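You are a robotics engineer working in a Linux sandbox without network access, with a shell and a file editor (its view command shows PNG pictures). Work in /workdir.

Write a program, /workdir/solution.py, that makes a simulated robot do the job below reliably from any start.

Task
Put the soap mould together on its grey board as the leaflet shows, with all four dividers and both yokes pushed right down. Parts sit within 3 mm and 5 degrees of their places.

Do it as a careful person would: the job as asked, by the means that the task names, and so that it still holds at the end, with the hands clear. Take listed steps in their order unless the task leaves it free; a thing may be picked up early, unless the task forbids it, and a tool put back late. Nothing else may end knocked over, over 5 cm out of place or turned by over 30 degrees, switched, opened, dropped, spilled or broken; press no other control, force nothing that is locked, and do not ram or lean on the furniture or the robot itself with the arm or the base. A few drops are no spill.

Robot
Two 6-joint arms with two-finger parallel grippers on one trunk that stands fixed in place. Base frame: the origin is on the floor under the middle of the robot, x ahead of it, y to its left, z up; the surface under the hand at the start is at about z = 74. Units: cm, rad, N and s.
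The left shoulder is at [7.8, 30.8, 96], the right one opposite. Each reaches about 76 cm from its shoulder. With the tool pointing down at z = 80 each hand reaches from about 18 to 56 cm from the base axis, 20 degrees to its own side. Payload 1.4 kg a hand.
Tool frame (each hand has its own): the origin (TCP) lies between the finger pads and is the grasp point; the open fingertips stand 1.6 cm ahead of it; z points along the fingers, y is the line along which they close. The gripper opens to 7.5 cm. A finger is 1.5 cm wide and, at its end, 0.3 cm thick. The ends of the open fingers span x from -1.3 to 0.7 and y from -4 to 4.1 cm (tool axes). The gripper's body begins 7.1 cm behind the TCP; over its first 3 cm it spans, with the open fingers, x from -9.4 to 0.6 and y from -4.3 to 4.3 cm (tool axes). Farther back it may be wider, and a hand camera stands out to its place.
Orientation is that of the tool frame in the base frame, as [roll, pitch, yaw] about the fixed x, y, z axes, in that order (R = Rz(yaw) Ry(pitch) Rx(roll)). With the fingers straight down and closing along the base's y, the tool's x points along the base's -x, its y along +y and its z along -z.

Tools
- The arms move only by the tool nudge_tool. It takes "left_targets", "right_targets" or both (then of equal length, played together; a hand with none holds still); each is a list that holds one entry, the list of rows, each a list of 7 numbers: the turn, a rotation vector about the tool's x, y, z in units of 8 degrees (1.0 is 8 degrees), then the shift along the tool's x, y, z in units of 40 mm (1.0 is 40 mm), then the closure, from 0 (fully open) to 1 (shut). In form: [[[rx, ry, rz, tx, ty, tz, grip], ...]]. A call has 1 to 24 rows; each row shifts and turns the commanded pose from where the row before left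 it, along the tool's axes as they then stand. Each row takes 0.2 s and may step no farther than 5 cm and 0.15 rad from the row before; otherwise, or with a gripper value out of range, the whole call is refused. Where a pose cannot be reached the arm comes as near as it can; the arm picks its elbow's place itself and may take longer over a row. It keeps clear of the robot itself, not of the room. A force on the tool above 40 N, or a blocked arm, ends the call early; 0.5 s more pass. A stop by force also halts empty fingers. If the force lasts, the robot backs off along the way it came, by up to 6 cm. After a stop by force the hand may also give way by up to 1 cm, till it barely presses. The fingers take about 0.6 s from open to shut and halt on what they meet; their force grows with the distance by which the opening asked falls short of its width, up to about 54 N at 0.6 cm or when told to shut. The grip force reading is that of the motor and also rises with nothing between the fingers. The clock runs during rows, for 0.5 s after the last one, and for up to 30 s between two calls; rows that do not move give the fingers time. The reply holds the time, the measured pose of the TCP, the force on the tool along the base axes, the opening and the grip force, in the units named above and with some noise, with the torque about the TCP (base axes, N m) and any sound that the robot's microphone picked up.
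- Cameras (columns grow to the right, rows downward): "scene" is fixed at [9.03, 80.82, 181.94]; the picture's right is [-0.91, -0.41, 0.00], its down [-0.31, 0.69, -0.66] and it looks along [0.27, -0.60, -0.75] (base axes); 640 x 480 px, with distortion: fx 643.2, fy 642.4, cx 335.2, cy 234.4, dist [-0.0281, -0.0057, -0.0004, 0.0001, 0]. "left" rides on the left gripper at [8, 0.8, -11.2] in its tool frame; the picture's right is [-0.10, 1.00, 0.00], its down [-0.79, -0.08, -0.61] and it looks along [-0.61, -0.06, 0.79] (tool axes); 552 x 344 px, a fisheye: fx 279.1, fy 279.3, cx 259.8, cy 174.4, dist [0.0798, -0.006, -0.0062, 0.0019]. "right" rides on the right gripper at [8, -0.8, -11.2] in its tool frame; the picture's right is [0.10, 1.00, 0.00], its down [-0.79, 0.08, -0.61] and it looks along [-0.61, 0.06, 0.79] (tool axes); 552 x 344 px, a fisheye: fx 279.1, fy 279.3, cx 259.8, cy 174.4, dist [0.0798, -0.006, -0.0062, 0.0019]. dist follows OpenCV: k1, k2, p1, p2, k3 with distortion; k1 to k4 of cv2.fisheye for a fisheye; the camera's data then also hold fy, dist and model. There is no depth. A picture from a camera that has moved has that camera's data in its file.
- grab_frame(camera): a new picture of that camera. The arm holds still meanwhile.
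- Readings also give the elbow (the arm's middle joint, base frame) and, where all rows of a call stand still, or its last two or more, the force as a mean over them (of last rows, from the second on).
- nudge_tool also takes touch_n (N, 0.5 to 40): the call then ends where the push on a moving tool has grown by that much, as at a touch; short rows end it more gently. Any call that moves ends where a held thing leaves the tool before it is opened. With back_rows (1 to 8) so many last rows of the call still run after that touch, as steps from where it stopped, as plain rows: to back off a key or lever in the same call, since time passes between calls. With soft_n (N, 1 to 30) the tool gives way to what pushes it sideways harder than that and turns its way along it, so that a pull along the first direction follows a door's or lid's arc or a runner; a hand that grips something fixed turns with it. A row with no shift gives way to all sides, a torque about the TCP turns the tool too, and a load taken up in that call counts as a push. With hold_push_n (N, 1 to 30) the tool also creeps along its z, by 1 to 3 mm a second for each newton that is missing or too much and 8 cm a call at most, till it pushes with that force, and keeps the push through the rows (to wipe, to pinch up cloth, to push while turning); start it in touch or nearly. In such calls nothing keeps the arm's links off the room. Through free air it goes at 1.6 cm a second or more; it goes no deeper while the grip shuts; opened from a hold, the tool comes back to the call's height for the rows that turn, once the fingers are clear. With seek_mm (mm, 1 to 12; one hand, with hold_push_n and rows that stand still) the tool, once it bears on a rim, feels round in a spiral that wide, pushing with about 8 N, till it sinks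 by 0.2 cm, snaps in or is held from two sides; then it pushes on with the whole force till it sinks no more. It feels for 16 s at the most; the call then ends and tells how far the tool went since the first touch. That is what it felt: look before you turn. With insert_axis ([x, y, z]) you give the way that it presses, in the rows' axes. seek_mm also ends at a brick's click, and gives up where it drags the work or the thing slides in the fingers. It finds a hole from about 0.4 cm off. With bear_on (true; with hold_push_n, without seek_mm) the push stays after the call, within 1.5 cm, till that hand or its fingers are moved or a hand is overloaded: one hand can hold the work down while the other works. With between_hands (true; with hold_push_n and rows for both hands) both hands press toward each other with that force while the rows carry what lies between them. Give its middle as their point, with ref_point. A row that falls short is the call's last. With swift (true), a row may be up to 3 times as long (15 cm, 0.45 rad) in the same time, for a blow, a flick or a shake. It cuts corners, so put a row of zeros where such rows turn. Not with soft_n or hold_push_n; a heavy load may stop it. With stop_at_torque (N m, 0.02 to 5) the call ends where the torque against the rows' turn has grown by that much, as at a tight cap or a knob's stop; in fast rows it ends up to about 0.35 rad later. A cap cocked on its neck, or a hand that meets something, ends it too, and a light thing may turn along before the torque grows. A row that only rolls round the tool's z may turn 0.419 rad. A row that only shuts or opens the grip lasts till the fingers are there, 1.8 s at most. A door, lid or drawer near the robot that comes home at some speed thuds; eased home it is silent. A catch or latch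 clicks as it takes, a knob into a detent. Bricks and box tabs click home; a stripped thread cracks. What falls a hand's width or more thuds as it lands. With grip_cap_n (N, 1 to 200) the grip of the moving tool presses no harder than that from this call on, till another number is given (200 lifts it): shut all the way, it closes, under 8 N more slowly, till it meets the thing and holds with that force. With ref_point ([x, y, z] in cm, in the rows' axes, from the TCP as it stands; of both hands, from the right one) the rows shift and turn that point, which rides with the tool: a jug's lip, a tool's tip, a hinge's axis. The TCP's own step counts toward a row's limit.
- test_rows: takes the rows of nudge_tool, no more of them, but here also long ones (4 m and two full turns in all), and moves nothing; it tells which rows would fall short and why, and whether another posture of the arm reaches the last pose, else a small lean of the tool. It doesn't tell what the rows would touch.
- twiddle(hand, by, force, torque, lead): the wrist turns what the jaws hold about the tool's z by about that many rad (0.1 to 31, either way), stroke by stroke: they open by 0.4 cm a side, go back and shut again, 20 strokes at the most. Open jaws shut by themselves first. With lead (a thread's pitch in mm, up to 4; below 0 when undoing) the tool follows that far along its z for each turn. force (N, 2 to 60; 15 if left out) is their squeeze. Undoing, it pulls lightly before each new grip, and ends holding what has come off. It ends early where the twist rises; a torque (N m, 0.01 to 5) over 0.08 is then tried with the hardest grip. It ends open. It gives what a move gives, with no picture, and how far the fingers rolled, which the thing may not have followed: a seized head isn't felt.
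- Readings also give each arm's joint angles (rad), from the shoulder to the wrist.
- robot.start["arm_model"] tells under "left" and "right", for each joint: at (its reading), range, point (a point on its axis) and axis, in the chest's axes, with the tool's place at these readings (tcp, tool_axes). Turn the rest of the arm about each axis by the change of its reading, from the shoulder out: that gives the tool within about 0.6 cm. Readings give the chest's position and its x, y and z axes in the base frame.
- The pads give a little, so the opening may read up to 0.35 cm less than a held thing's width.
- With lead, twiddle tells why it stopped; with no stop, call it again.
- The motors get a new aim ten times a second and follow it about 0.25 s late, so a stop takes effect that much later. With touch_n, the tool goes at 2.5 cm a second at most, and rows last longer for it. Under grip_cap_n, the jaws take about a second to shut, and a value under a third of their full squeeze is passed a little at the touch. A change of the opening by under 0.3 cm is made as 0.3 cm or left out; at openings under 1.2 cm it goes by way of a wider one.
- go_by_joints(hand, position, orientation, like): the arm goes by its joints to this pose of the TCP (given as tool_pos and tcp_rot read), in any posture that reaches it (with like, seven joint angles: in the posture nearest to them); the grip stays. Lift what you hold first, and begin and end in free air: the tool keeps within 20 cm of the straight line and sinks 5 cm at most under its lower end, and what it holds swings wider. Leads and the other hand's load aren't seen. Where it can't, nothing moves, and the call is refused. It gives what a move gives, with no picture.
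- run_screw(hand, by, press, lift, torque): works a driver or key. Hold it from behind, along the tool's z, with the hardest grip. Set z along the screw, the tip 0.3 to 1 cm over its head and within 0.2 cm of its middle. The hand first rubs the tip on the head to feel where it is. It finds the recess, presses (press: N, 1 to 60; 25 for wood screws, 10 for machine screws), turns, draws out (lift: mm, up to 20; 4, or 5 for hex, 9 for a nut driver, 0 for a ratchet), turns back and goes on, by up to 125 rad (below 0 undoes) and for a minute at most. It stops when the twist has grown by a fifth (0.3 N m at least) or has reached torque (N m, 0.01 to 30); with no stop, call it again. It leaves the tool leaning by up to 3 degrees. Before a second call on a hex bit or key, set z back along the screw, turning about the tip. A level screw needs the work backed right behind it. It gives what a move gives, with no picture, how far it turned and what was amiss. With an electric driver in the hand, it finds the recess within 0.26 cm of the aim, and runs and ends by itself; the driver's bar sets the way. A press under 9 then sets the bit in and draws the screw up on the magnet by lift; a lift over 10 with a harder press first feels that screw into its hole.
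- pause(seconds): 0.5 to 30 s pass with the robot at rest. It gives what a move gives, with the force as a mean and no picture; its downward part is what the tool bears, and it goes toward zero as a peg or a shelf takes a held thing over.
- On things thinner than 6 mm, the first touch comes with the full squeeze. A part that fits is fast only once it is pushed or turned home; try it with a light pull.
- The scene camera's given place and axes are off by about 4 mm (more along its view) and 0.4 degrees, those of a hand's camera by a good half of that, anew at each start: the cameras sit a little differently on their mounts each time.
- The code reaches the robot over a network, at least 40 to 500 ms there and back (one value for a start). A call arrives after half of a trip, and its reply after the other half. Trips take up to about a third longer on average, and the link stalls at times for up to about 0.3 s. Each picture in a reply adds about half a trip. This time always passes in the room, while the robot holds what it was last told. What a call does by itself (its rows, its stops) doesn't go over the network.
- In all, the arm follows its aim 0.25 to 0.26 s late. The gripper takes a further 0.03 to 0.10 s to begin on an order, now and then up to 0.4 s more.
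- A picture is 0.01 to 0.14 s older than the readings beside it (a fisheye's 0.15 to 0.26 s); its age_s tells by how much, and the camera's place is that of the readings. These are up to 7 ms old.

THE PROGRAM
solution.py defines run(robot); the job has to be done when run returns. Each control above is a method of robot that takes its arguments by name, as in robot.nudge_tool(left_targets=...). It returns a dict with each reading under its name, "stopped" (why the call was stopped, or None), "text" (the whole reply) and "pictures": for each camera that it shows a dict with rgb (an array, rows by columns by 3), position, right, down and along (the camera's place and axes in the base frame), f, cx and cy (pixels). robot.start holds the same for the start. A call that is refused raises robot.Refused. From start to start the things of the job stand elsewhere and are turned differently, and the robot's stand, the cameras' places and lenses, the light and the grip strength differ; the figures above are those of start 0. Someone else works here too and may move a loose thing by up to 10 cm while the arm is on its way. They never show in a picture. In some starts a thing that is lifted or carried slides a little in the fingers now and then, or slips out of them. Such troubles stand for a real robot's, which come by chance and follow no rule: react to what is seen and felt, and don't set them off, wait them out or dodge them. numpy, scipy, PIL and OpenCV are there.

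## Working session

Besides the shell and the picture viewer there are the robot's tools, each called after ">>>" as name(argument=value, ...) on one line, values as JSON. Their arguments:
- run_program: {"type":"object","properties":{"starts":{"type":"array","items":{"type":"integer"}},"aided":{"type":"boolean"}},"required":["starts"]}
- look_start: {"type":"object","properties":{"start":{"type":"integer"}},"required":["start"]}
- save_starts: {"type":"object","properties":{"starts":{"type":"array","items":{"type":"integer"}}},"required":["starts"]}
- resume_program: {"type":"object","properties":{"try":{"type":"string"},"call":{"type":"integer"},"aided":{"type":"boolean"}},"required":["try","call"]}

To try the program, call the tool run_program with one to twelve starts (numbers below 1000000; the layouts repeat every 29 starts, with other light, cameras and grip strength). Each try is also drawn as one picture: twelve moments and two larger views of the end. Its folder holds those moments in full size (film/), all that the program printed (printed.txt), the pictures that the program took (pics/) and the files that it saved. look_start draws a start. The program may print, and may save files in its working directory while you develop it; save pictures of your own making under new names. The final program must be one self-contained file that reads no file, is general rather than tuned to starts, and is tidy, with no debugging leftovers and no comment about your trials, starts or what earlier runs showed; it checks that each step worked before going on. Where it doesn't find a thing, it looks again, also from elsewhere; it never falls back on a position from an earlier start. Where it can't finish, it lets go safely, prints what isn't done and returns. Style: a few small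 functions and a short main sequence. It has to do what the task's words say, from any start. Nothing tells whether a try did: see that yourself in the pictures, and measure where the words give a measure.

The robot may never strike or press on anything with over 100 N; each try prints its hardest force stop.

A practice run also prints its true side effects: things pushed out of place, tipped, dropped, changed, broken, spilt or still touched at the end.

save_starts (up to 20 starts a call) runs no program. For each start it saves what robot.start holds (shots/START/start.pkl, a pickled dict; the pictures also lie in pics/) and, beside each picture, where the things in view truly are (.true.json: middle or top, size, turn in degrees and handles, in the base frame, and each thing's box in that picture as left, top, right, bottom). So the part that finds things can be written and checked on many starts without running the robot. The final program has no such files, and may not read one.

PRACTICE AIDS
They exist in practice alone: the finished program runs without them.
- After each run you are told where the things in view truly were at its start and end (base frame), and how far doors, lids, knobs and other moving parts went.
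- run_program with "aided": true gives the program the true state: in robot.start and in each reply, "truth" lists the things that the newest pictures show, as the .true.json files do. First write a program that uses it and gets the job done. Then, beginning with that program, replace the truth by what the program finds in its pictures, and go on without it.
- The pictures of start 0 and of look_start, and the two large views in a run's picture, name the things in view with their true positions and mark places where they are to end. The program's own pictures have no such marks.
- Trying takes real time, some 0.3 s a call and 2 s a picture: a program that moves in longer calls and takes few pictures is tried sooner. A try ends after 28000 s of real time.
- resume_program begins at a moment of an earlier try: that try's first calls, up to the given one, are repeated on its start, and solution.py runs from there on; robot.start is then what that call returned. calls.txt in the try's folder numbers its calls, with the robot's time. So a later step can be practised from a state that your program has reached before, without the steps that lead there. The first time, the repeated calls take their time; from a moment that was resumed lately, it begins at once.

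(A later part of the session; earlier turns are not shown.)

```bash
cd /workdir; ls; cat build.sh; wc -l m/*.py; cat m/a_geometry.py m/b_vision.py
```

```text
__pycache__
build.sh
m
pics
runs
shots
solution.py
src
start0
tmp
#!/bin/bash
# build.sh [final]
cd /workdir
if [ -z "$1" ]; then cat m/[a-y]_*.py tmp/devlog.py > solution.py; else cat m/[a-y]_*.py | grep -v '# dev$' > solution.py; fi
python3 -m py_compile solution.py && wc -l solution.py
  173 m/a_geometry.py
  133 m/b_vision.py
  108 m/c_belief.py
  129 m/d_arm.py
  147 m/e_search.py
   88 m/f_world.py
  103 m/g_plan.py
  130 m/h_survey.py
   98 m/i_choice.py
  123 m/j_pick.py
  164 m/k_insert.py
   78 m/l_main.py
 1474 total
"""Puts the soap mould together on its board.

The hand cameras find the board and the parts. Every picture also corrects a model of the arm
that took it, so that a held part can be set over its place to a fraction of a millimetre.
Lengths are in cm. World axes are the board's: x along it, y away from the robot, z up from the table.
"""
from collections import Counter, namedtuple
from contextlib import suppress
from itertools import permutations, product

import cv2
import numpy as np
from scipy import ndimage
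from scipy.linalg import block_diag
from scipy.spatial.transform import Rotation

inv = np.linalg.inv
DEG, TINY = np.pi / 180, 1e-5
X, Y, Z = 0, 1, 2


class Trouble(Exception):
    """A step did not work out."""


# ---------------------------------------------------------------- poses (all may be stacked)

def shift(*xyz):
    T = np.tile(np.eye(4), np.broadcast(*xyz).shape + (1, 1))
    T[..., X, 3], T[..., Y, 3], T[..., Z, 3] = xyz
    return T


def about(axis, angle):
    T = np.tile(np.eye(4), np.shape(angle) + (1, 1))
    i, j = (axis + 1) % 3, (axis + 2) % 3
    T[..., i, i] = T[..., j, j] = np.cos(angle)
    T[..., j, i], T[..., i, j] = np.sin(angle), -np.sin(angle)
    return T


def twist(v):
    """The pose with shift v[:3] and rotation vector v[3:]."""
    T = shift(v[..., 0], v[..., 1], v[..., 2])
    T[..., :3, :3] = Rotation.from_rotvec(v[..., 3:]).as_matrix()
    return T


def untwist(T):
    return np.concatenate([T[..., :3, 3], Rotation.from_matrix(T[..., :3, :3]).as_rotvec()], -1)


def flat(x, y, yaw, z=0.):
    return shift(x, y, z) @ about(Z, yaw)


def heading(T):
    return np.arctan2(T[..., Y, X], T[..., X, X])


def put(T, points):
    return points @ np.swapaxes(T[..., :3, :3], -1, -2) + T[..., None, :3, 3]


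def length(v):
    return np.linalg.norm(v, axis=-1)


# ---------------------------------------------------------------- the arm, from its shoulder
# Joints: swing, shoulder, elbow, wrist pitch, wrist roll, tool turn.

SHOULDERS = {'right': (6, -30, 0), 'left': (6, 30, 0)}
UPPER_ARM, FOREARM, WRIST = 26.4, np.hypot(24.5, 6), 7.4
ELBOW_BEND = np.arctan2(6, 24.5)
DOWN = about(Y, np.pi)
FLANGE = DOWN @ shift(4.4, 0, 16.63)
LOWEST = np.array([-2.4, -1.4, .35, -1.5, -1.45, -2.02])
HIGHEST = np.array([2.4, 1.9, 2.9, 1.5, 1.45, 2.02])


def wrist_pose(q):
    upper, fore, pitch = q[..., 1], q[..., 1] + q[..., 2] - ELBOW_BEND, q[..., 1:4].sum(-1) - np.pi
    out = 2 + UPPER_ARM * np.sin(upper) + FOREARM * np.sin(fore) - WRIST * np.sin(pitch)
    up = UPPER_ARM * np.cos(upper) + FOREARM * np.cos(fore) - WRIST * np.cos(pitch)
    return about(Z, q[..., 0]) @ shift(out, 0, up) @ about(Y, pitch)


def forward(q):
    return wrist_pose(q) @ about(X, q[..., 4]) @ about(Z, q[..., 5]) @ FLANGE


def backward(T, stretch=1):
    """The joint angles for a tool pose; NaN where it is too far away."""
    T = T @ inv(FLANGE)
    swing = np.arctan2(T[..., Y, 3], T[..., X, 3])
    M = about(Z, -swing) @ T
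    pitch = np.arctan2(M[..., X, Z], M[..., Z, Z])
    out, up = M[..., X, 3] - 2 + WRIST * np.sin(pitch), M[..., Z, 3] + WRIST * np.cos(pitch)
    cosine = (out**2 + up**2 - UPPER_ARM**2 - FOREARM**2) / (2 * UPPER_ARM * FOREARM)
    bend = np.arccos(np.where(abs(cosine) <= stretch, np.clip(cosine, -1, 1), np.nan))
    upper = np.arctan2(out, up) - np.arctan2(FOREARM * np.sin(bend), UPPER_ARM + FOREARM * np.cos(bend))
    elbow = bend + ELBOW_BEND
    roll, turn = -np.arcsin(np.clip(M[..., Y, Z], -1, 1)), np.arctan2(M[..., Y, X], M[..., Y, Y])
    return np.stack([swing, upper, elbow, pitch - upper - elbow + np.pi, roll, turn], -1)


def slack(q):
    """How far the nearest joint is from the end of its range (below zero: out of reach)."""
    return np.nan_to_num(np.minimum(q - LOWEST, HIGHEST - q).min(-1), nan=-1)


# A finger in slices: (z, lowest x, thickness); it reaches to x = 0.6 throughout.
FINGER = np.array([(1.6, -.7, .38), (0, -1.8, .66), (-1, -2.5, .86), (-3, -4, 1.68),
                   (-5, -6.2, 2.55), (-6, -9.4, 2.7), (-7.5, -9.4, 2.7)])
WIDE = 7.5


# ---------------------------------------------------------------- the things

TABLE, GREY, WHITE, WOOD, RED, BLUE, BROWN = range(7)


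class Shape:
    """A solid made of boxes (x0, x1, y0, y1, z0, z1), each mirrored along x. Grooves face +y."""

    def __init__(self, name, colour, *boxes):
        self.name, self.colour = name, colour
        boxes = [b for x0, x1, *rest in boxes
                 for b in ([(-x1, x1, *rest)] if x0 == 0 else [(x0, x1, *rest), (-x1, -x0, *rest)])]
        self.boxes = np.array(boxes, float).reshape(-1, 3, 2)
        self.bounds = np.stack([self.boxes[..., 0].min(0), self.boxes[..., 1].max(0)], -1)
        self.half_length, self.half_width, self.height = self.bounds[:, 1]
        self.points, self.tangents = self.edges()
        self.lines = np.unique(np.where(self.tangents, 99, self.points), axis=0, return_inverse=True)[1].ravel()

    def edges(self, step=.25):
        """Points along all edges, and the way each edge runs."""
        cuts = [np.unique(self.boxes[:, axis]) for axis in range(3)]
        cells = np.stack(np.meshgrid(*[(c[1:] + c[:-1]) / 2 for c in cuts], indexing='ij'), -1)[..., None, :]
        solid = np.pad(((cells > self.boxes[..., 0]) & (cells < self.boxes[..., 1])).all(-1).any(-1), 1)
        points, axes = [], []
        for a, b, c in (X, Y, Z), (Y, X, Z), (Z, X, Y):
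            s = np.moveaxis(solid, a, 0)[1:-1]
            for i, j, k in np.argwhere(s[:, 1:, 1:] ^ s[:, :-1, 1:] ^ s[:, 1:, :-1] ^ s[:, :-1, :-1]):
                count = max(1, round((cuts[a][i + 1] - cuts[a][i]) / step))
                run = np.zeros((count, 3))
                run[:, a] = np.linspace(cuts[a][i], cuts[a][i + 1], 2 * count + 1)[1::2]
                run[:, b], run[:, c] = cuts[b][j], cuts[c][k]
                points.append(run)
                axes += [a] * count
        return np.vstack(points), np.eye(3)[axes]


BOARD = Shape('board', GREY, (0, 15.15, -9, 9, 0, 1.4), (0, 10, 7.75, 9, 1.4, 2.57), (0, 10, -9, -7.75, 1.4, 2.57),
              (14.12, 15.15, 5.82, 9, 1.4, 2.57), (14.12, 15.15, -9, -5.82, 1.4, 2.57))
PLATE = Shape('plate', WHITE, (0, 9, -6, 6, 1.4, 2.2))
SIDE = Shape('side', WOOD, (0, 9, -.8, .8, 0, 5.5), (0, 11.33, -.8, .2, 0, 5.5), (10.55, 11.33, -.8, .8, 0, 5.5),
             (11.33, 14, -.8, .8, 0, 4.5), (13.08, 14, -.8, .8, 0, 5.5))
END = Shape('end', WOOD, (0, 6.55, -.7, .3, 0, 5.5), (.275, 6.55, -.7, .7, 0, 5.5))
LONG = Shape('long divider', WHITE, (0, 9.4, -.2, .2, 0, 2.22), (.275, 4.225, -.2, .2, 0, 4.5), (4.775, 9.4, -.2, .2, 0, 4.5))
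CROSS = Shape('cross divider', BLUE, (0, 5.95, -.2, .2, 2.28, 4.5), (.275, 5.95, -.2, .2, 0, 4.5))
YOKE = Shape('yoke', RED, (0, 9.2, -.8, .8, 1.2, 3), (0, 5.98, -.8, .8, 0, 3), (7.75, 9.2, -.8, .8, 0, 3))

# Where the parts belong, in the leaflet's order.
SEATS = {SIDE: [flat(0, 6.875, np.pi, 1.4), flat(0, -6.875, 0, 1.4)],
         END: [flat(9.775, 0, 90 * DEG, 1.4), flat(-9.775, 0, -90 * DEG, 1.4)],
         LONG: [flat(0, 0, 0, 2.2)],
         CROSS: [flat(x, 0, 90 * DEG, 2.2) for x in (0, -4.5, 4.5)],
         YOKE: [flat(x, 0, 90 * DEG, 4.7) for x in (-12.2, 12.2)]}
GROOVED, DIVIDERS = (SIDE, END), (LONG, CROSS)
RACK_FLOOR, RACK_DEPTH = .6, 1.5


# ---------------------------------------------------------------- pictures

# Each colour as (log red/green, log blue/green, log brightness) beside the gripper's grey, and its spread.
HUES = np.array([[-.3, -.17, .75], [-.03, .05, .2], [0, -.03, 1.25], [.28, -.65, .7],
                 [.55, -.2, .1], [-1, .5, .4], [.4, -.38, 0]], np.float32)
SPREADS = np.array([[.1, .09, .45], [.07, .07, .35], [.07, .08, .35], [.1, .2, .5],
                    [.15, .12, .5], [.35, .2, .6], [.1, .12, .5]], np.float32)


def camera_pose(shot):
    T = shift(*shot['position'])
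    T[:3, :3] = Rotation.from_matrix(np.column_stack([shot['right'], shot['down'], shot['along']])).as_matrix()
    return T


def sample(image, uv):
    """The image's values at these pixels (rows by columns by 2), zero outside."""
    uv = uv.astype(np.float32)
    return cv2.remap(image, uv[..., 0], uv[..., 1], cv2.INTER_LINEAR)


class Picture:
    """A hand camera's picture, with its colours told apart and the hand masked out."""

    def __init__(self, shot, arm):
        self.arm, self.q, self.pose = arm, arm.q, None
        self.rgb = shot['rgb'].astype(np.float32)
        self.focus, self.centre = np.array([shot['f'], shot['fy']]), np.array([shot['cx'], shot['cy']])
        self.bulge = [*shot['dist'][::-1], 1]
        smooth = cv2.GaussianBlur(self.rgb, (0, 0), .6) + 2
        r, g, b = np.moveaxis(np.log(smooth / np.median(smooth[305:335, 200:330], (0, 1))), -1, 0)
        tone = np.stack([r - g, b - g, g], -1)
        odds = np.array([np.exp(-.5 * (((tone - h) / s)**2).sum(-1)) for h, s in zip(HUES, SPREADS)])
        self.clear = self.beside_hand(inv(arm.mount), arm.opening)
        self.colours = odds / (odds.sum(0) + 1e-3) * self.clear

    def pixels(self, points):
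        aside = np.sqrt(points[..., X]**2 + points[..., Y]**2) + 1e-9
        angle = np.minimum(np.arctan2(aside, points[..., Z]), 1.4)
        return points[..., :2] * (angle * np.polyval(self.bulge, angle**2) / aside)[..., None] * self.focus + self.centre

    def rays(self, uv):
        xy = (uv - self.centre) / self.focus
        angle = radius = length(xy)[..., None] + 1e-9
        for _ in range(6):
            angle = radius / np.polyval(self.bulge, angle**2)
        return np.concatenate([xy * np.sin(angle) / radius, np.cos(angle)], -1)

    def beside_hand(self, tool, opening):
        solids = [list(product((-9.4, .6), np.linspace(-5, 5, 5), (-5.7, -11)))]
        for side, i in product((-1, 1), range(len(FINGER) - 1)):
            solids.append([(x, side * (opening / 2 + y), z)
                           for z, x0, thick in FINGER[i:i + 2] for x in (x0, .6) for y in (0, thick)])
        clear = np.pad(np.ones(np.array(self.rgb.shape[:2]) - 2, np.uint8), 1)
        for corners in solids:
            cv2.fillConvexPoly(clear, cv2.convexHull(self.pixels(put(tool, np.array(corners))).astype(np.int32)), 0)
        return (ndimage.distance_transform_edt(clear) > 6).astype(np.float32)

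    def at(self, image, points):
        """The values of one of this picture's layers where it shows these world points."""
        return sample(image, self.pixels(put(inv(self.pose), points)))


def cast(rays, scene):
    """For each ray from the camera: the distance to what it hits, that thing's index and a number for the face,
    which leaves the face's axis when divided by three."""
    depth, thing, face = np.full(len(rays), 1e3), np.full(len(rays), -1), np.zeros(len(rays), int)
    for index, (shape, pose) in enumerate(scene):
        eye, ways = inv(pose)[:3, 3], rays @ pose[:3, :3] + 1e-12
        a, b = (shape.bounds[:, 0] - eye) / ways, (shape.bounds[:, 1] - eye) / ways
        near = np.flatnonzero(np.minimum(a, b).max(1) < np.maximum(a, b).min(1))
        for box in shape.boxes:
            a, b = (box[:, 0] - eye) / ways[near], (box[:, 1] - eye) / ways[near]
            enter, axis = np.minimum(a, b).max(1), np.minimum(a, b).argmax(1)
            hit = (enter > 0) & (enter < np.maximum(a, b).min(1)) & (enter < depth[near])
            i, enter, axis = near[hit], enter[hit], axis[hit]
            depth[i], thing[i] = enter, index
            face[i] = 9000 * index + axis + 3 * np.round(50 * (eye[axis] + enter * ways[i, axis]))
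    return depth, thing, face


class Edges:
    """The edge points of a scene (shapes, posed in camera axes) that a picture should show."""

    def __init__(self, picture, scene, wanted):
        owner = np.concatenate([np.full(len(scene[i][0].points), i) for i in wanted])
        own = np.vstack([scene[i][0].points for i in wanted])
        spots = np.vstack([put(scene[i][1], scene[i][0].points) for i in wanted])
        ways = np.vstack([scene[i][0].tangents @ scene[i][1][:3, :3].T for i in wanted])
        uv = picture.pixels(spots)
        along = picture.pixels(spots + .01 * ways) - uv
        normal = along[:, ::-1] * [1, -1] / (length(along)[:, None] + 1e-9)
        keep = np.flatnonzero((sample(picture.clear, uv[None])[0] > .99) & (length(spots) < 60))
        keep = keep[cast(spots[keep] / length(spots[keep])[:, None], scene)[0] > length(spots[keep]) - .03]
        beside = uv[keep, None] + normal[keep, None] * np.array([-2.2, -.15, .15, 2.2])[:, None]
        _, thing, face = cast(picture.rays(beside).reshape(-1, 3), scene)
        face, colour = face.reshape(-1, 4), np.array([s.colour for s, _ in scene] + [TABLE])[thing].reshape(-1, 4)
        self.crisp, self.outline = [(v[:, 0] == v[:, 1]) & (v[:, 1] != v[:, 2]) & (v[:, 2] == v[:, 3])
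                                    for v in (face, colour)]
        self.owner, self.points, self.uv, self.normal = owner[keep], own[keep], uv[keep], normal[keep]
        self.sides = colour[:, 1:3]
        on_top = 1 * (face[:, 1:3] % 3 == Z)  # the narrow top of a blue divider is its brightest face
        self.brighter = (self.sides == BLUE).all(1) * (on_top[:, 1] - on_top[:, 0])
        line = np.concatenate([scene[i][0].lines + 1000 * i for i in wanted])[keep]
        self.weight = np.minimum(1, length(along[keep]) * 8) * 4 / np.sqrt(np.bincount(line, self.crisp)[line] + 1)

    def find(self, picture, reach):
        """How far along its normal each point's edge really lies, and the weight of that finding."""
        if not len(self.uv):
            return np.zeros(0), np.zeros(0)
        step = .5 if reach > 3 else .25
        pad, row = int(2 / step), np.arange(len(self.uv))
        ticks = np.arange(-reach - 2, reach + 2.01, step)
        lines = self.uv[:, None] + self.normal[:, None] * ticks[:, None]
        colours = np.array([sample(layer, lines) for layer in picture.colours])
        lead = colours[self.sides[:, 0], row] - colours[self.sides[:, 1], row]
        change, ticks = lead[:, :-2 * pad] - lead[:, 2 * pad:], ticks[pad:-pad]
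        nearness = np.exp(-.5 * (ticks / reach)**2) * (sample(picture.clear, lines)[:, pad:-pad] > .5)
        if reach > 3:
            best = (change * nearness).argmax(1)
            return ticks[best], self.weight * self.outline * ((change * nearness)[row, best] > .5)
        along = self.normal[:, None, ::-1] * [1, -1]
        shade = sum(sample(picture.rgb, lines + k * along) for k in (-1, 0, 1)) / 3
        rise = shade[:, pad + 3:3 - pad] - shade[:, pad - 3:-3 - pad]
        slope = length(rise) * (self.brighter[:, None] * rise.sum(-1) >= 0)
        best = (slope * nearness).argmax(1)
        peak = slope[row, best]
        crest = np.maximum(slope - .6 * peak[:, None], 0) * (abs(ticks - ticks[best, None]) < 1.6)
        found = (self.crisp & (peak > 9) & (abs(ticks[best]) < reach)
                 & ((self.sides[:, 0] == self.sides[:, 1]) | (change[row, best] > .2)))
        return crest @ ticks / (crest.sum(1) + 1e-9), self.weight * found * np.minimum(1, peak / 30)**2
```

```bash
cd /workdir; cat m/c_belief.py m/d_arm.py
```

```text
# ---------------------------------------------------------------- what is known, and how well

def spread(cm, degrees):
    """Standard deviations for a pose: three shifts and three turns."""
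    return np.r_[np.broadcast_to(cm, 3), np.broadcast_to(degrees, 3) * DEG]


def neighbours(x):
    """The state, followed by copies of it with a tiny step in each of its numbers."""
    return x + TINY * np.eye(len(x) + 1, len(x), -1)


class Belief:
    """All unknown numbers with their covariance: a Kalman filter's state."""

    def __init__(self):
        self.x, self.P = np.zeros(0), np.zeros((0, 0))

    def add(self, sigma):
        self.x, self.P = np.r_[self.x, 0 * sigma], block_diag(self.P, np.diag(sigma**2))
        return np.arange(len(self.x) - len(sigma), len(self.x))

    def fade(self, at, sigma, keep=0.):
        self.x[at] *= keep
        self.P[at] *= keep
        self.P[:, at] *= keep
        self.loosen(at, sigma * np.sqrt(1 - keep**2))

    def loosen(self, at, sigma):
        self.P[at, at] += sigma**2

    def observe(self, miss, sigma):
        """Takes in one measurement; miss tells how far states are from it."""
        values = miss(neighbours(self.x))
        slope = (values[1:] - values[0]) / TINY
        gain = self.P @ slope / (slope @ self.P @ slope + sigma**2)
        self.x, self.P = self.x - gain * values[0], self.P - np.outer(gain, slope @ self.P)


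class Thing:
    """A body whose pose the pictures refine. While an arm holds it, that pose is in the tool's axes."""

    def __init__(self, belief, shape, pose, sigma, seat=None):
        self.belief, self.shape, self.at = belief, shape, belief.add(sigma)
        self.origin, self.holder, self.seat = pose, None, seat
        self.shown, self.match, self.failures = 0, 0., []

    def reset(self, pose, sigma, holder=None):
        self.origin, self.holder = pose, holder
        self.belief.fade(self.at, sigma)

    def loosen(self, sigma):
        self.belief.loosen(self.at, sigma)

    def own_pose(self, x=None):
        change = twist((self.belief.x if x is None else x)[..., self.at])
        return change @ self.origin if self.holder else self.origin @ change

    def pose(self, x=None):
        return self.holder.tool(x=x) @ self.own_pose(x) if self.holder else self.own_pose(x)


STANDING = spread((.5, .5, .02), (.2, .1, 3))
FIXED = spread(1e-3, 1e-3)


def findings(picture, scene, wanted, reach):
    """Edge points as lines in the picture: owner, own coordinates, line normal, line offset, weight."""
    edges = Edges(picture, scene, wanted)
    offset, weight = edges.find(picture, reach)
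    return edges, (edges.owner, edges.points, edges.normal, (edges.normal * edges.uv).sum(1) + offset, weight)


def misses(picture, poses, lines):
    """How many pixels each point lies off its line, and how that changes with the pose matrix of its owner."""
    owner, points, normal, offset, _ = lines
    points = np.c_[points, np.ones(len(points))]
    spots = np.einsum('nij,nj->ni', poses[owner, :3], points)
    across = (picture.pixels(spots + 1e-4 * np.eye(4, 3, -1)[:, None]) * normal).sum(-1)
    return across[0] - offset, (((across[1:] - across[0]).T / 1e-4)[:, :, None] * points[:, None]).reshape(-1, 12)


def adjust(picture, poses_for, x, prior, lines, scale):
    """Robust Gauss-Newton steps that bring the edge points onto their lines. Gives the state and its information."""
    mean, information = prior
    for _ in range(3):
        poses = poses_for(neighbours(x))
        slopes = (poses[:, 1:, :3] - poses[:, :1, :3]).reshape(len(poses), len(x), 12) / TINY
        miss, gain = misses(picture, poses[:, 0], lines)
        J = np.zeros((len(miss), len(x)))
        for i in np.unique(lines[0]):
            J[lines[0] == i] = gain[lines[0] == i] @ slopes[i].T
        weight = lines[-1] / (1 + (miss / scale)**2)**2 / max(2 * scale, 1)**2
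        H = information + J.T @ (J * weight[:, None])
        x = x - np.linalg.solve(H, information @ (x - mean) + J.T @ (weight * miss))
    return x, H


def fit(picture, shapes, poses_for, x, prior, wanted, reach):
    """Fits the state to a picture, from coarse to fine. Also gives, by shape, the edge points due and the share found."""
    for reach in [r for r in (30, 20, 12, 6, 3) if r <= reach] + [2, 2]:
        edges, lines = findings(picture, list(zip(shapes, poses_for(x))), wanted, reach)
        x, H = adjust(picture, poses_for, x, prior, lines, reach / (2.5 if reach > 3 else 4))
    good = (abs(misses(picture, poses_for(x), lines)[0]) < .8) & (lines[-1] > 0)
    due = np.bincount(edges.owner, edges.crisp, len(shapes))
    return x, H, due, np.bincount(edges.owner, good, len(shapes)) / np.maximum(due, 1)


# ---------------------------------------------------------------- an arm

FLEX = spread(.08, .2)
LAG = np.array([.3, .9, .6, .55, .52, .5]) * DEG  # how far friction keeps each moving joint behind its aim


class Arm:
    """Moves one arm, and maps its joint readings to where its tool truly is."""

    def __init__(self, robot, name, stand):
        self.robot, self.name, self.stand, self.belief = robot, name, stand, stand.belief
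        self.shoulder = shift(*np.add(SHOULDERS[name], robot.start['chest position']))
        self.offsets = self.belief.add(np.full(6, 3 * DEG))
        self.sag = self.belief.add(np.array([.9, .3]) * DEG)
        self.footing = self.belief.add(spread(1, 1.2))
        self.mounting = self.belief.add(spread(.2, .25))
        self.flex = self.belief.add(FLEX)
        self.skew = self.belief.add(np.array([.15]))
        self.read(robot.start)
        self.mount = inv(self.shoulder @ forward(self.q)) @ camera_pose(robot.start['pictures'][name])
        self.rest = backward(about(Z, 15 * DEG * (name == 'left')) @ shift(20, 0, 5) @ DOWN)
        self.aim, self.lead, self.q_seen = self.q, 0, self.q
        self.gap, self.load, self.tied = WIDE, None, False

    def root(self, x):
        return self.stand.pose(x) @ self.shoulder @ twist(x[..., self.footing])

    def errors(self, q, x):
        levers = FOREARM * np.sin(q[..., 1] + q[..., 2] - ELBOW_BEND), UPPER_ARM * np.sin(q[..., 1])
        sag = x[..., self.sag] * np.stack([sum(levers) / 40 - 1, levers[0] / 20 - 1], -1)
        return x[..., self.offsets] + sag @ np.eye(2, 6, 1)

    def give(self, x):
        return twist(x[..., self.flex] + x[..., self.skew] * np.eye(6)[Y])

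    def tool(self, q=None, x=None):
        q, x = self.q if q is None else q, self.belief.x if x is None else x
        return self.root(x) @ forward(q + self.errors(q, x)) @ self.give(x)

    def camera(self, q, x):
        return self.tool(q, x) @ self.mount @ twist(x[..., self.mounting])

    def joints(self, tool):
        """The readings at which the tool truly has this pose."""
        x = self.belief.x
        true = backward(inv(self.root(x)) @ tool @ inv(self.give(x)))
        return true - self.errors(true - self.errors(true, x), x)

    def read(self, reply):
        tool = shift(*reply[self.name + '_tool_pos'])
        tool[:3, :3] = Rotation.from_euler('xyz', reply[self.name + '_tcp_rot']).as_matrix()
        self.q, self.opening = backward(inv(self.shoulder) @ tool, 2), reply[self.name + '_gripper_width']

    def play(self, aims):
        """Commands these joint angles, one a row."""
        for first in range(0, len(aims), 24):
            batch = np.vstack([self.aim, aims[first:first + 24]])
            steps = untwist(inv(forward(batch[:-1])) @ forward(batch[1:]))
            rows = np.c_[steps[:, 3:] / (8 * DEG), steps[:, :3] / 4, np.full(len(steps), 1 - self.gap / WIDE)]
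            try:
                reply = self.robot.nudge_tool(**{self.name + '_targets': [rows.tolist()]})
            except self.robot.Refused as refusal:
                raise Trouble(f'the {self.name} arm refused a move') from refusal
            self.aim = batch[-1]
            self.read(reply)
            if reply['stopped'] or 'out of reach' in reply['text']:
                self.resume()
                raise Trouble(f'the {self.name} arm was stopped')

    def resume(self):
        """After a stop the commanded pose is unknown; an absolute move to where the tool is makes it known."""
        self.aim, tool = self.q, self.shoulder @ forward(self.q)
        position, orientation = tool[:3, 3].tolist(), Rotation.from_matrix(tool[:3, :3]).as_euler('xyz').tolist()
        with suppress(self.robot.Refused):
            self.read(self.robot.go_by_joints(hand=self.name, position=position, orientation=orientation))

    def follow(self, path, pace=3., free=True):
        """Runs through these joint readings at this many cm a row, leading each joint by its lag.
        What the joints then miss in free air is taken partly as an error of the command."""
        aims, start = [self.aim], self.q
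        for goal in path:
            way = np.clip((goal - start) / (.1 * DEG), -1, 1)
            self.lead = LAG * way + .5 * self.lead * (1 - abs(way))
            if abs(start + self.lead - aims[-1]).max() > .3 * DEG:
                aims.extend(stride(aims[-1], start + self.lead, 4))
            aims.extend(stride(start + self.lead, goal + self.lead, pace))
            start = goal
        self.play(np.array(aims[1:]))
        miss = untwist(inv(forward(start)) @ forward(self.q)) / spread(.6, 1.2)
        self.aim = self.aim + .4 * free * (self.q - start) / max(1, length(miss))

    def glide(self, *tools, pace=1., free=True):
        """Moves the tool through these poses along straight lines."""
        poses = [self.tool()]
        for tool in tools:
            step = untwist(inv(poses[-1]) @ tool)
            poses.extend(poses[-1] @ twist(np.linspace(0, 1, int(length(step[:3]) / 1.2) + 2)[1:, None] * step))
        path = self.joints(np.array(poses[1:]))
        if slack(path).min() < -.03:
            raise Trouble(f'the {self.name} arm does not reach')
        self.follow(path, pace, free)

    def rise(self, height):
        """Lifts the tool straight up, as far as it reaches."""
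        tools = shift(0, 0, np.linspace(0, height, 21)) @ self.tool()
        self.glide(tools[max(0, np.cumprod(slack(self.joints(tools)) > .01).sum() - 1)])

    def set_gap(self, gap):
        self.gap = gap
        self.follow([self.q], free=False)

    def picture(self):
        self.read(self.robot.pause(seconds=.5))
        return Picture(self.robot.grab_frame(camera=self.name)['pictures'][self.name], self)

    def relax(self, q):
        """What a picture told about the arm's flex holds less the farther the arm has moved since."""
        self.belief.fade(self.flex, FLEX, np.exp(-length(q - self.q_seen) / .5 - .002))
        self.q_seen = q


def stride(start, goal, pace):
    """Joint angles from start (left out) to goal, at most this many cm (or 2 degrees for each cm) apart."""
    fine = forward(np.linspace(start, goal, 9))
    steps = untwist(inv(fine[:-1]) @ fine[1:])
    count = np.ceil(8 * max(length(steps[:, :3]).max(), length(steps[:, 3:]).max() / (2 * DEG), 1e-6) / pace)
    return np.linspace(start, goal, int(count) + 1)[1:]
```

```bash
cd /workdir; cat m/i_choice.py m/j_pick.py
```

```text
# ---------------------------------------------------------------- choosing what to do next

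# How far from its near end the fingers may take a part and how far below its top (best first), and their play on letting go.
HOLDS = {SIDE: ((9, 7.5, 6), (2, 1.2, .4), 1.6), END: ((4.8, 3.3), (2.2, 1.3, .4), 1.6), LONG: ((5.6, 4.3), (1.2, .6), 1.2),
         CROSS: ((2.4, 1.7), (1.2, .6), 1.2), YOKE: ((6, 5), (.7, 0), .35)}
# The heights over its seat at which a part can catch on its way down, and which parts take it.
LEDGES = {SIDE: [1.15], END: [5.5], LONG: [4.7], CROSS: [4.7, 2.25], YOKE: [2.2, 1.2]}
RECEIVERS = {SIDE: None, END: SIDE, LONG: END, CROSS: LONG, YOKE: SIDE}
HOVER, LIFT, SLANT = 5, 5.5, 4 * DEG
# Ways to come down on a part: the hand's sideways lean, the play between the fingers, and how awkward that is.
APPROACHES = [(tip * DEG, play + abs(tip) / 25, abs(tip) / 7 + 4 - 2 * play)
              for play in (2, 1.1) for tip in (0, -10, 10, -20, 20)]
Move = namedtuple('Move', 'cost part arm grasp tip gap goal seat')


def grasps(shape):
    """Tool poses in a part's axes, and how awkward each is."""
    spots, depths, _ = HOLDS[shape]
    flip, spot, depth, lean = np.array(list(product((0, 180), range(len(spots)), range(len(depths)), range(-20, 41, 5)))).T
    tcp = shift(np.take(spots, spot) - shape.half_length, 0, shape.height - np.take(depths, depth))
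    return about(Z, flip * DEG) @ tcp @ about(Y, -lean * DEG) @ DOWN, .6 * spot + 2 * depth + ((lean - 7) / 15)**2


def tipped(pose, tip):
    """The pose leant about the x axis through its own origin."""
    origin = shift(*np.moveaxis(pose[..., :3, 3], -1, 0))
    return origin @ about(X, tip) @ inv(origin) @ pose


def strain(world, arm, part, tools, rise, play):
    """How hard it is for the hand to be at each of these poses and to rise from it; infinite where it can't."""
    q = arm.joints(np.array([tools, shift(0, 0, rise) @ tools]))
    stretched = np.exp(-((q[..., 2] - ELBOW_BEND) / .45)**2)
    cost = np.where(slack(q) > .04, 3 * np.exp(-slack(q) / .1) + 4 * stretched, np.inf).sum(0)
    fine = np.isfinite(cost)
    room = clearance(world, arm, q[:, fine], hand_balls(2 * part.shape.half_width + play, .75), [part]).min(0)
    cost[fine] += np.where(room > -.05, 3 * np.exp(-room / .4), np.inf)
    return cost


def shelves(world, part):
    """Poses in which a part can stand on the plate while the grip is changed."""
    poses = np.array([flat(0, y, yaw * DEG, PLATE.height) for y in (0, -2, 2) for yaw in range(-180, 180, 10)])
    ends = put(poses, load_balls(part.shape, shift(0, 0, 0))[:, :3])
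    beside = [box_distance(put(inv(p.pose()), ends), p.shape.bounds) for p in world.parts if p.seat is not None]
    return poses[np.min(beside + [6.1 - abs(ends[..., Y])], (0, 2)) > 1.3]


def ways_in(shape, seat):
    """Poses in which a part may be put into its seat, and how awkward each is. A side may lean, for more reach."""
    if shape is SIDE:
        tips = np.array([0, 3, 5, 7])
        return tipped(seat, tips * DEG), .8 * tips
    flips = np.array([0] if shape is END else [0, np.pi])
    return seat @ about(Z, flips), 0 * flips


def moves(world, part, seats):
    """The best first move toward each seat: straight there, or to the plate for a change of grip."""
    shape, arms = part.shape, [arm for arm in world.arms if arm.tied]
    holds, awkward = grasps(shape)

    def strains(tools, rise, play):
        return np.array([strain(world, arm, part, tools, rise, play) for arm in arms])

    picks = np.array([strains(part.pose() @ tipped(holds, tip), HOVER, play) + extra for tip, play, extra in APPROACHES])
    for failure in part.failures:
        picks[:, arms.index(failure.arm)] += 5 * np.exp(-np.linalg.norm(holds - failure.grasp, axis=(1, 2)))
    take, found, stops = (picks.min(0) + awkward)[:, None], [], None
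    for seat in seats:
        goals, extra = ways_in(shape, seat)
        place = np.max([strains(goals[:, None] @ holds @ about(Y, -slant), LEDGES[shape][0] + 1.5, HOLDS[shape][2])
                        for slant in {0, SLANT * (shape is SIDE)}], 0) + extra[:, None]
        cost = take + place
        if cost.min() > 12 and shape in GROOVED:
            if stops is None:
                stops = shelves(world, part)
                there = strains(stops[:, None] @ holds, HOVER, 2)
            detour = take + there + (there + awkward + place.min(1)[:, None]).min((0, 2))[:, None] + 10
            if detour.size and detour.min() < cost.min():
                cost, goals, seat = detour, stops, None
        a, g, h = np.unravel_index(cost.argmin(), cost.shape)
        tip, play, _ = APPROACHES[picks[:, a, h].argmin()]
        found.append(Move(cost.min(), part, arms[a], holds[h], tip, 2 * shape.half_width + play, goals[g], seat))
    return found


def next_move(world, shape):
    """The move toward the first free seat, with the loose parts shared out among the free seats in the easiest way."""
    seats = free_seats(world, shape)
    table = [moves(world, p, seats) for p in world.parts if p.shape is shape and p.seat is None]
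    shares = [[table[i][j] for j, i in enumerate(order)] for order in permutations(range(len(table)))]
    best = min(shares, key=lambda share: sum(min(m.cost, 99) for m in share) + .01 * min(share[0].cost, 99))
    if np.isinf(best[0].cost):
        raise Trouble(f'no way to bring a {shape.name} to its place')
    return best[0]


# ---------------------------------------------------------------- picking up

IN_HAND = spread((.2, .05, .12), (.5, 1.5, .5))
CREEP = spread((.015, .003, .015), (.02, .4, .02))
SLID = spread((.25, .01, .5), (.1, 5, .1))
SLIDES = np.array([(0, 0, 0)] + list(product(np.arange(-4, 5) / 10, np.arange(-15, 4) / 10, np.arange(-20, 21) * .7 * DEG)))


def rate_slides(world, picture, part):
    """Ways in which the held part may have slid, and how much better each explains the picture than no slide."""
    things, eye, own = world.board + world.parts, inv(picture.pose), part.own_pose()
    slides = np.c_[SLIDES[:, :2] @ own[:3, ::2].T, np.outer(SLIDES[:, 2], (0, 1, 0))]
    edges = Edges(picture, [(t.shape, eye @ t.pose()) for t in things], [things.index(part)])
    if edges.crisp.sum() < 4:
        return slides, np.zeros(len(slides))
    tensor = edge_tensor(cv2.GaussianBlur(picture.rgb, (0, 0), .8))
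    tensor /= cv2.dilate(tensor[..., 0] + tensor[..., 1], np.ones((5, 5)))[..., None] + 8**2
    uv = picture.pixels(put(eye @ part.holder.tool() @ twist(slides) @ own, edges.points[edges.crisp]))
    (nx, ny), weight = edges.normal[edges.crisp].T, edges.weight[edges.crisp]
    crosswise = abs(ny) > .7
    weight /= np.where(crosswise, max(weight @ crosswise, 8), 2 * max(weight @ ~crosswise, 8))
    support = (sample(tensor, uv) * np.c_[nx * nx, ny * ny, 2 * nx * ny]).sum(-1) @ weight
    return slides, support - support[0] - .03 * length(slides / SLID)**2


def refit_load(world, picture, part, slides):
    """Fits the held part anew from each of these slides, and keeps the fit that matches best."""
    part.loosen(SLID)
    known, trials = world.belief.x, []
    for slide in slides:
        world.belief.x = known.copy()
        world.belief.x[part.at] += slide
        world.learn(picture, 6, 0)
        trials.append((part.match - .1 * length(slide[:3]), world.belief.x))
    world.belief.x = max(trials, key=lambda trial: trial[0])[1]
    world.learn(picture, 3)
    note('  SLID', (world.belief.x - known)[part.at] / spread(1, 1), len(slides), part.shown, round(part.match, 2))  # dev


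def watch_tilt(world, picture, part):
    """A held cross divider is seen edge-on. Its tilt shows only in the bright line on its near top corner."""
    def row(x, point):
        return picture.pixels(put(inv(part.holder.camera(picture.q, x)) @ part.pose(x), point[None]))[..., 0, 1]

    corner = np.array([np.sign(inv(part.own_pose())[X, 3]) * CROSS.half_length, 0, CROSS.height + .03])
    strip = corner + np.array([[(0, y, z) for y in (-.1, 0, .1)] for z in np.arange(-.8, 1.2, .015)])
    red = picture.at(picture.rgb, put(part.pose(), strip))[..., 0].mean(1)
    shine = -ndimage.gaussian_filter1d(red, 4, order=2)[12:-12]
    if shine.max() > .002 * np.median(red):
        seen = row(world.belief.x, strip[12 + shine.argmax(), 1])
        note('  TILT', round(row(world.belief.x, corner) - seen, 1), round(shine.max() / np.median(red) * 16, 3))  # dev
        if abs(row(world.belief.x, corner) - seen) > 1.5:
            part.loosen(SLID)
            world.learn(picture, 6)
        world.belief.observe(lambda x: row(x, corner) - seen, .5)


def watch_load(world, arm, touching=False):
    """Finds out how the part now sits in the fingers. In free air, a slide has to show against two backgrounds."""
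    part, support = arm.load, 0
    part.loosen(CREEP * (3 if touching else 1))
    for other in world.parts:
        other.loosen(SEATED / 3 * (other.seat is not None))
    for needed in (.3,) if touching else (.2, .4):
        if needed == .4:
            arm.rise(1.5)
        picture = arm.picture()
        world.learn(picture, 12)
        slides, rating = rate_slides(world, picture, part)
        support, lost = support + rating, part.shown > 25 and part.match < .5
        note('  load', part.shown, round(part.match, 2), 'open', arm.opening, untwist(part.own_pose() @ inv(part.origin)) / spread(1, 1), round(rating.max(), 2))  # dev
        if support.max() < needed and not lost:
            break
    else:
        down = np.r_[-part.own_pose()[:3, Z], 0, 0, 0]
        refit_load(world, picture, part, [slides[support.argmax()], *np.outer((.4, .9, 1.4, 1.9, 2.5) if lost else (), down)])
        if part.shown > 25 and part.match < .33:
            world.belief.x[part.at] = 4 * down  # the lowest that it may hang
            raise Trouble(f'the {part.shape.name} has slid too far in the fingers')
    if part.shape is CROSS:
        watch_tilt(world, picture, part)


def check_view(world, arm, sure):
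    """Takes a picture with an empty hand, and forgets the loose parts that are not where they should be."""
    for part in world.parts:
        part.loosen(standing(part.shape) / (2 if part is sure else 10) if part.seat is None else SEATED / 2)
    world.learn(arm.picture(), 20)
    gone = [p for p in world.parts if p.seat is None and (p.match < .4 if p is sure else p.match < .1 and p.shown > 60)]
    for part in gone:
        note('  GONE', part.shape.name, part.shown, part.match)  # dev
        world.forget(part)
    if gone:
        raise Trouble(f'the {gone[0].shape.name} is not where it was')


def pick(world, move):
    part, arm = move.part, move.arm
    arm.gap = move.gap
    grip = part.pose() @ tipped(move.grasp, move.tip)
    call_up(world, arm, arm.joints(shift(0, 0, HOVER) @ grip))
    for _ in range(3):
        check_view(world, arm, part)
        note('  seen', part.shown, round(part.match, 2), untwist(inv(grip) @ part.pose() @ tipped(move.grasp, move.tip)) / spread(1, 1))  # dev
        grip = part.pose() @ tipped(move.grasp, move.tip)
        if length((arm.tool() - grip)[:2, 3]) < .4:
            break
        arm.glide(shift(0, 0, HOVER) @ grip)
    arm.glide(grip, free=False)
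    note('  down', untwist(inv(grip) @ arm.tool()) / spread(1, 1))  # dev
    if (arm.tool() - grip)[Z, 3] < .8:
        arm.set_gap(0)
    if abs(arm.opening + .07 - 2 * part.shape.half_width) > .2:
        arm.set_gap(move.gap)
        arm.rise(HOVER)
        raise Trouble(f'the fingers did not get hold of the {part.shape.name}')
    off = untwist(inv(grip) @ arm.tool()) * (1, 0, 1, 0, 1, 0)
    part.reset(inv(move.grasp @ twist(off)), IN_HAND, arm)
    arm.load, part.seat = part, None
    arm.rise(LIFT)
    watch_load(world, arm)
```

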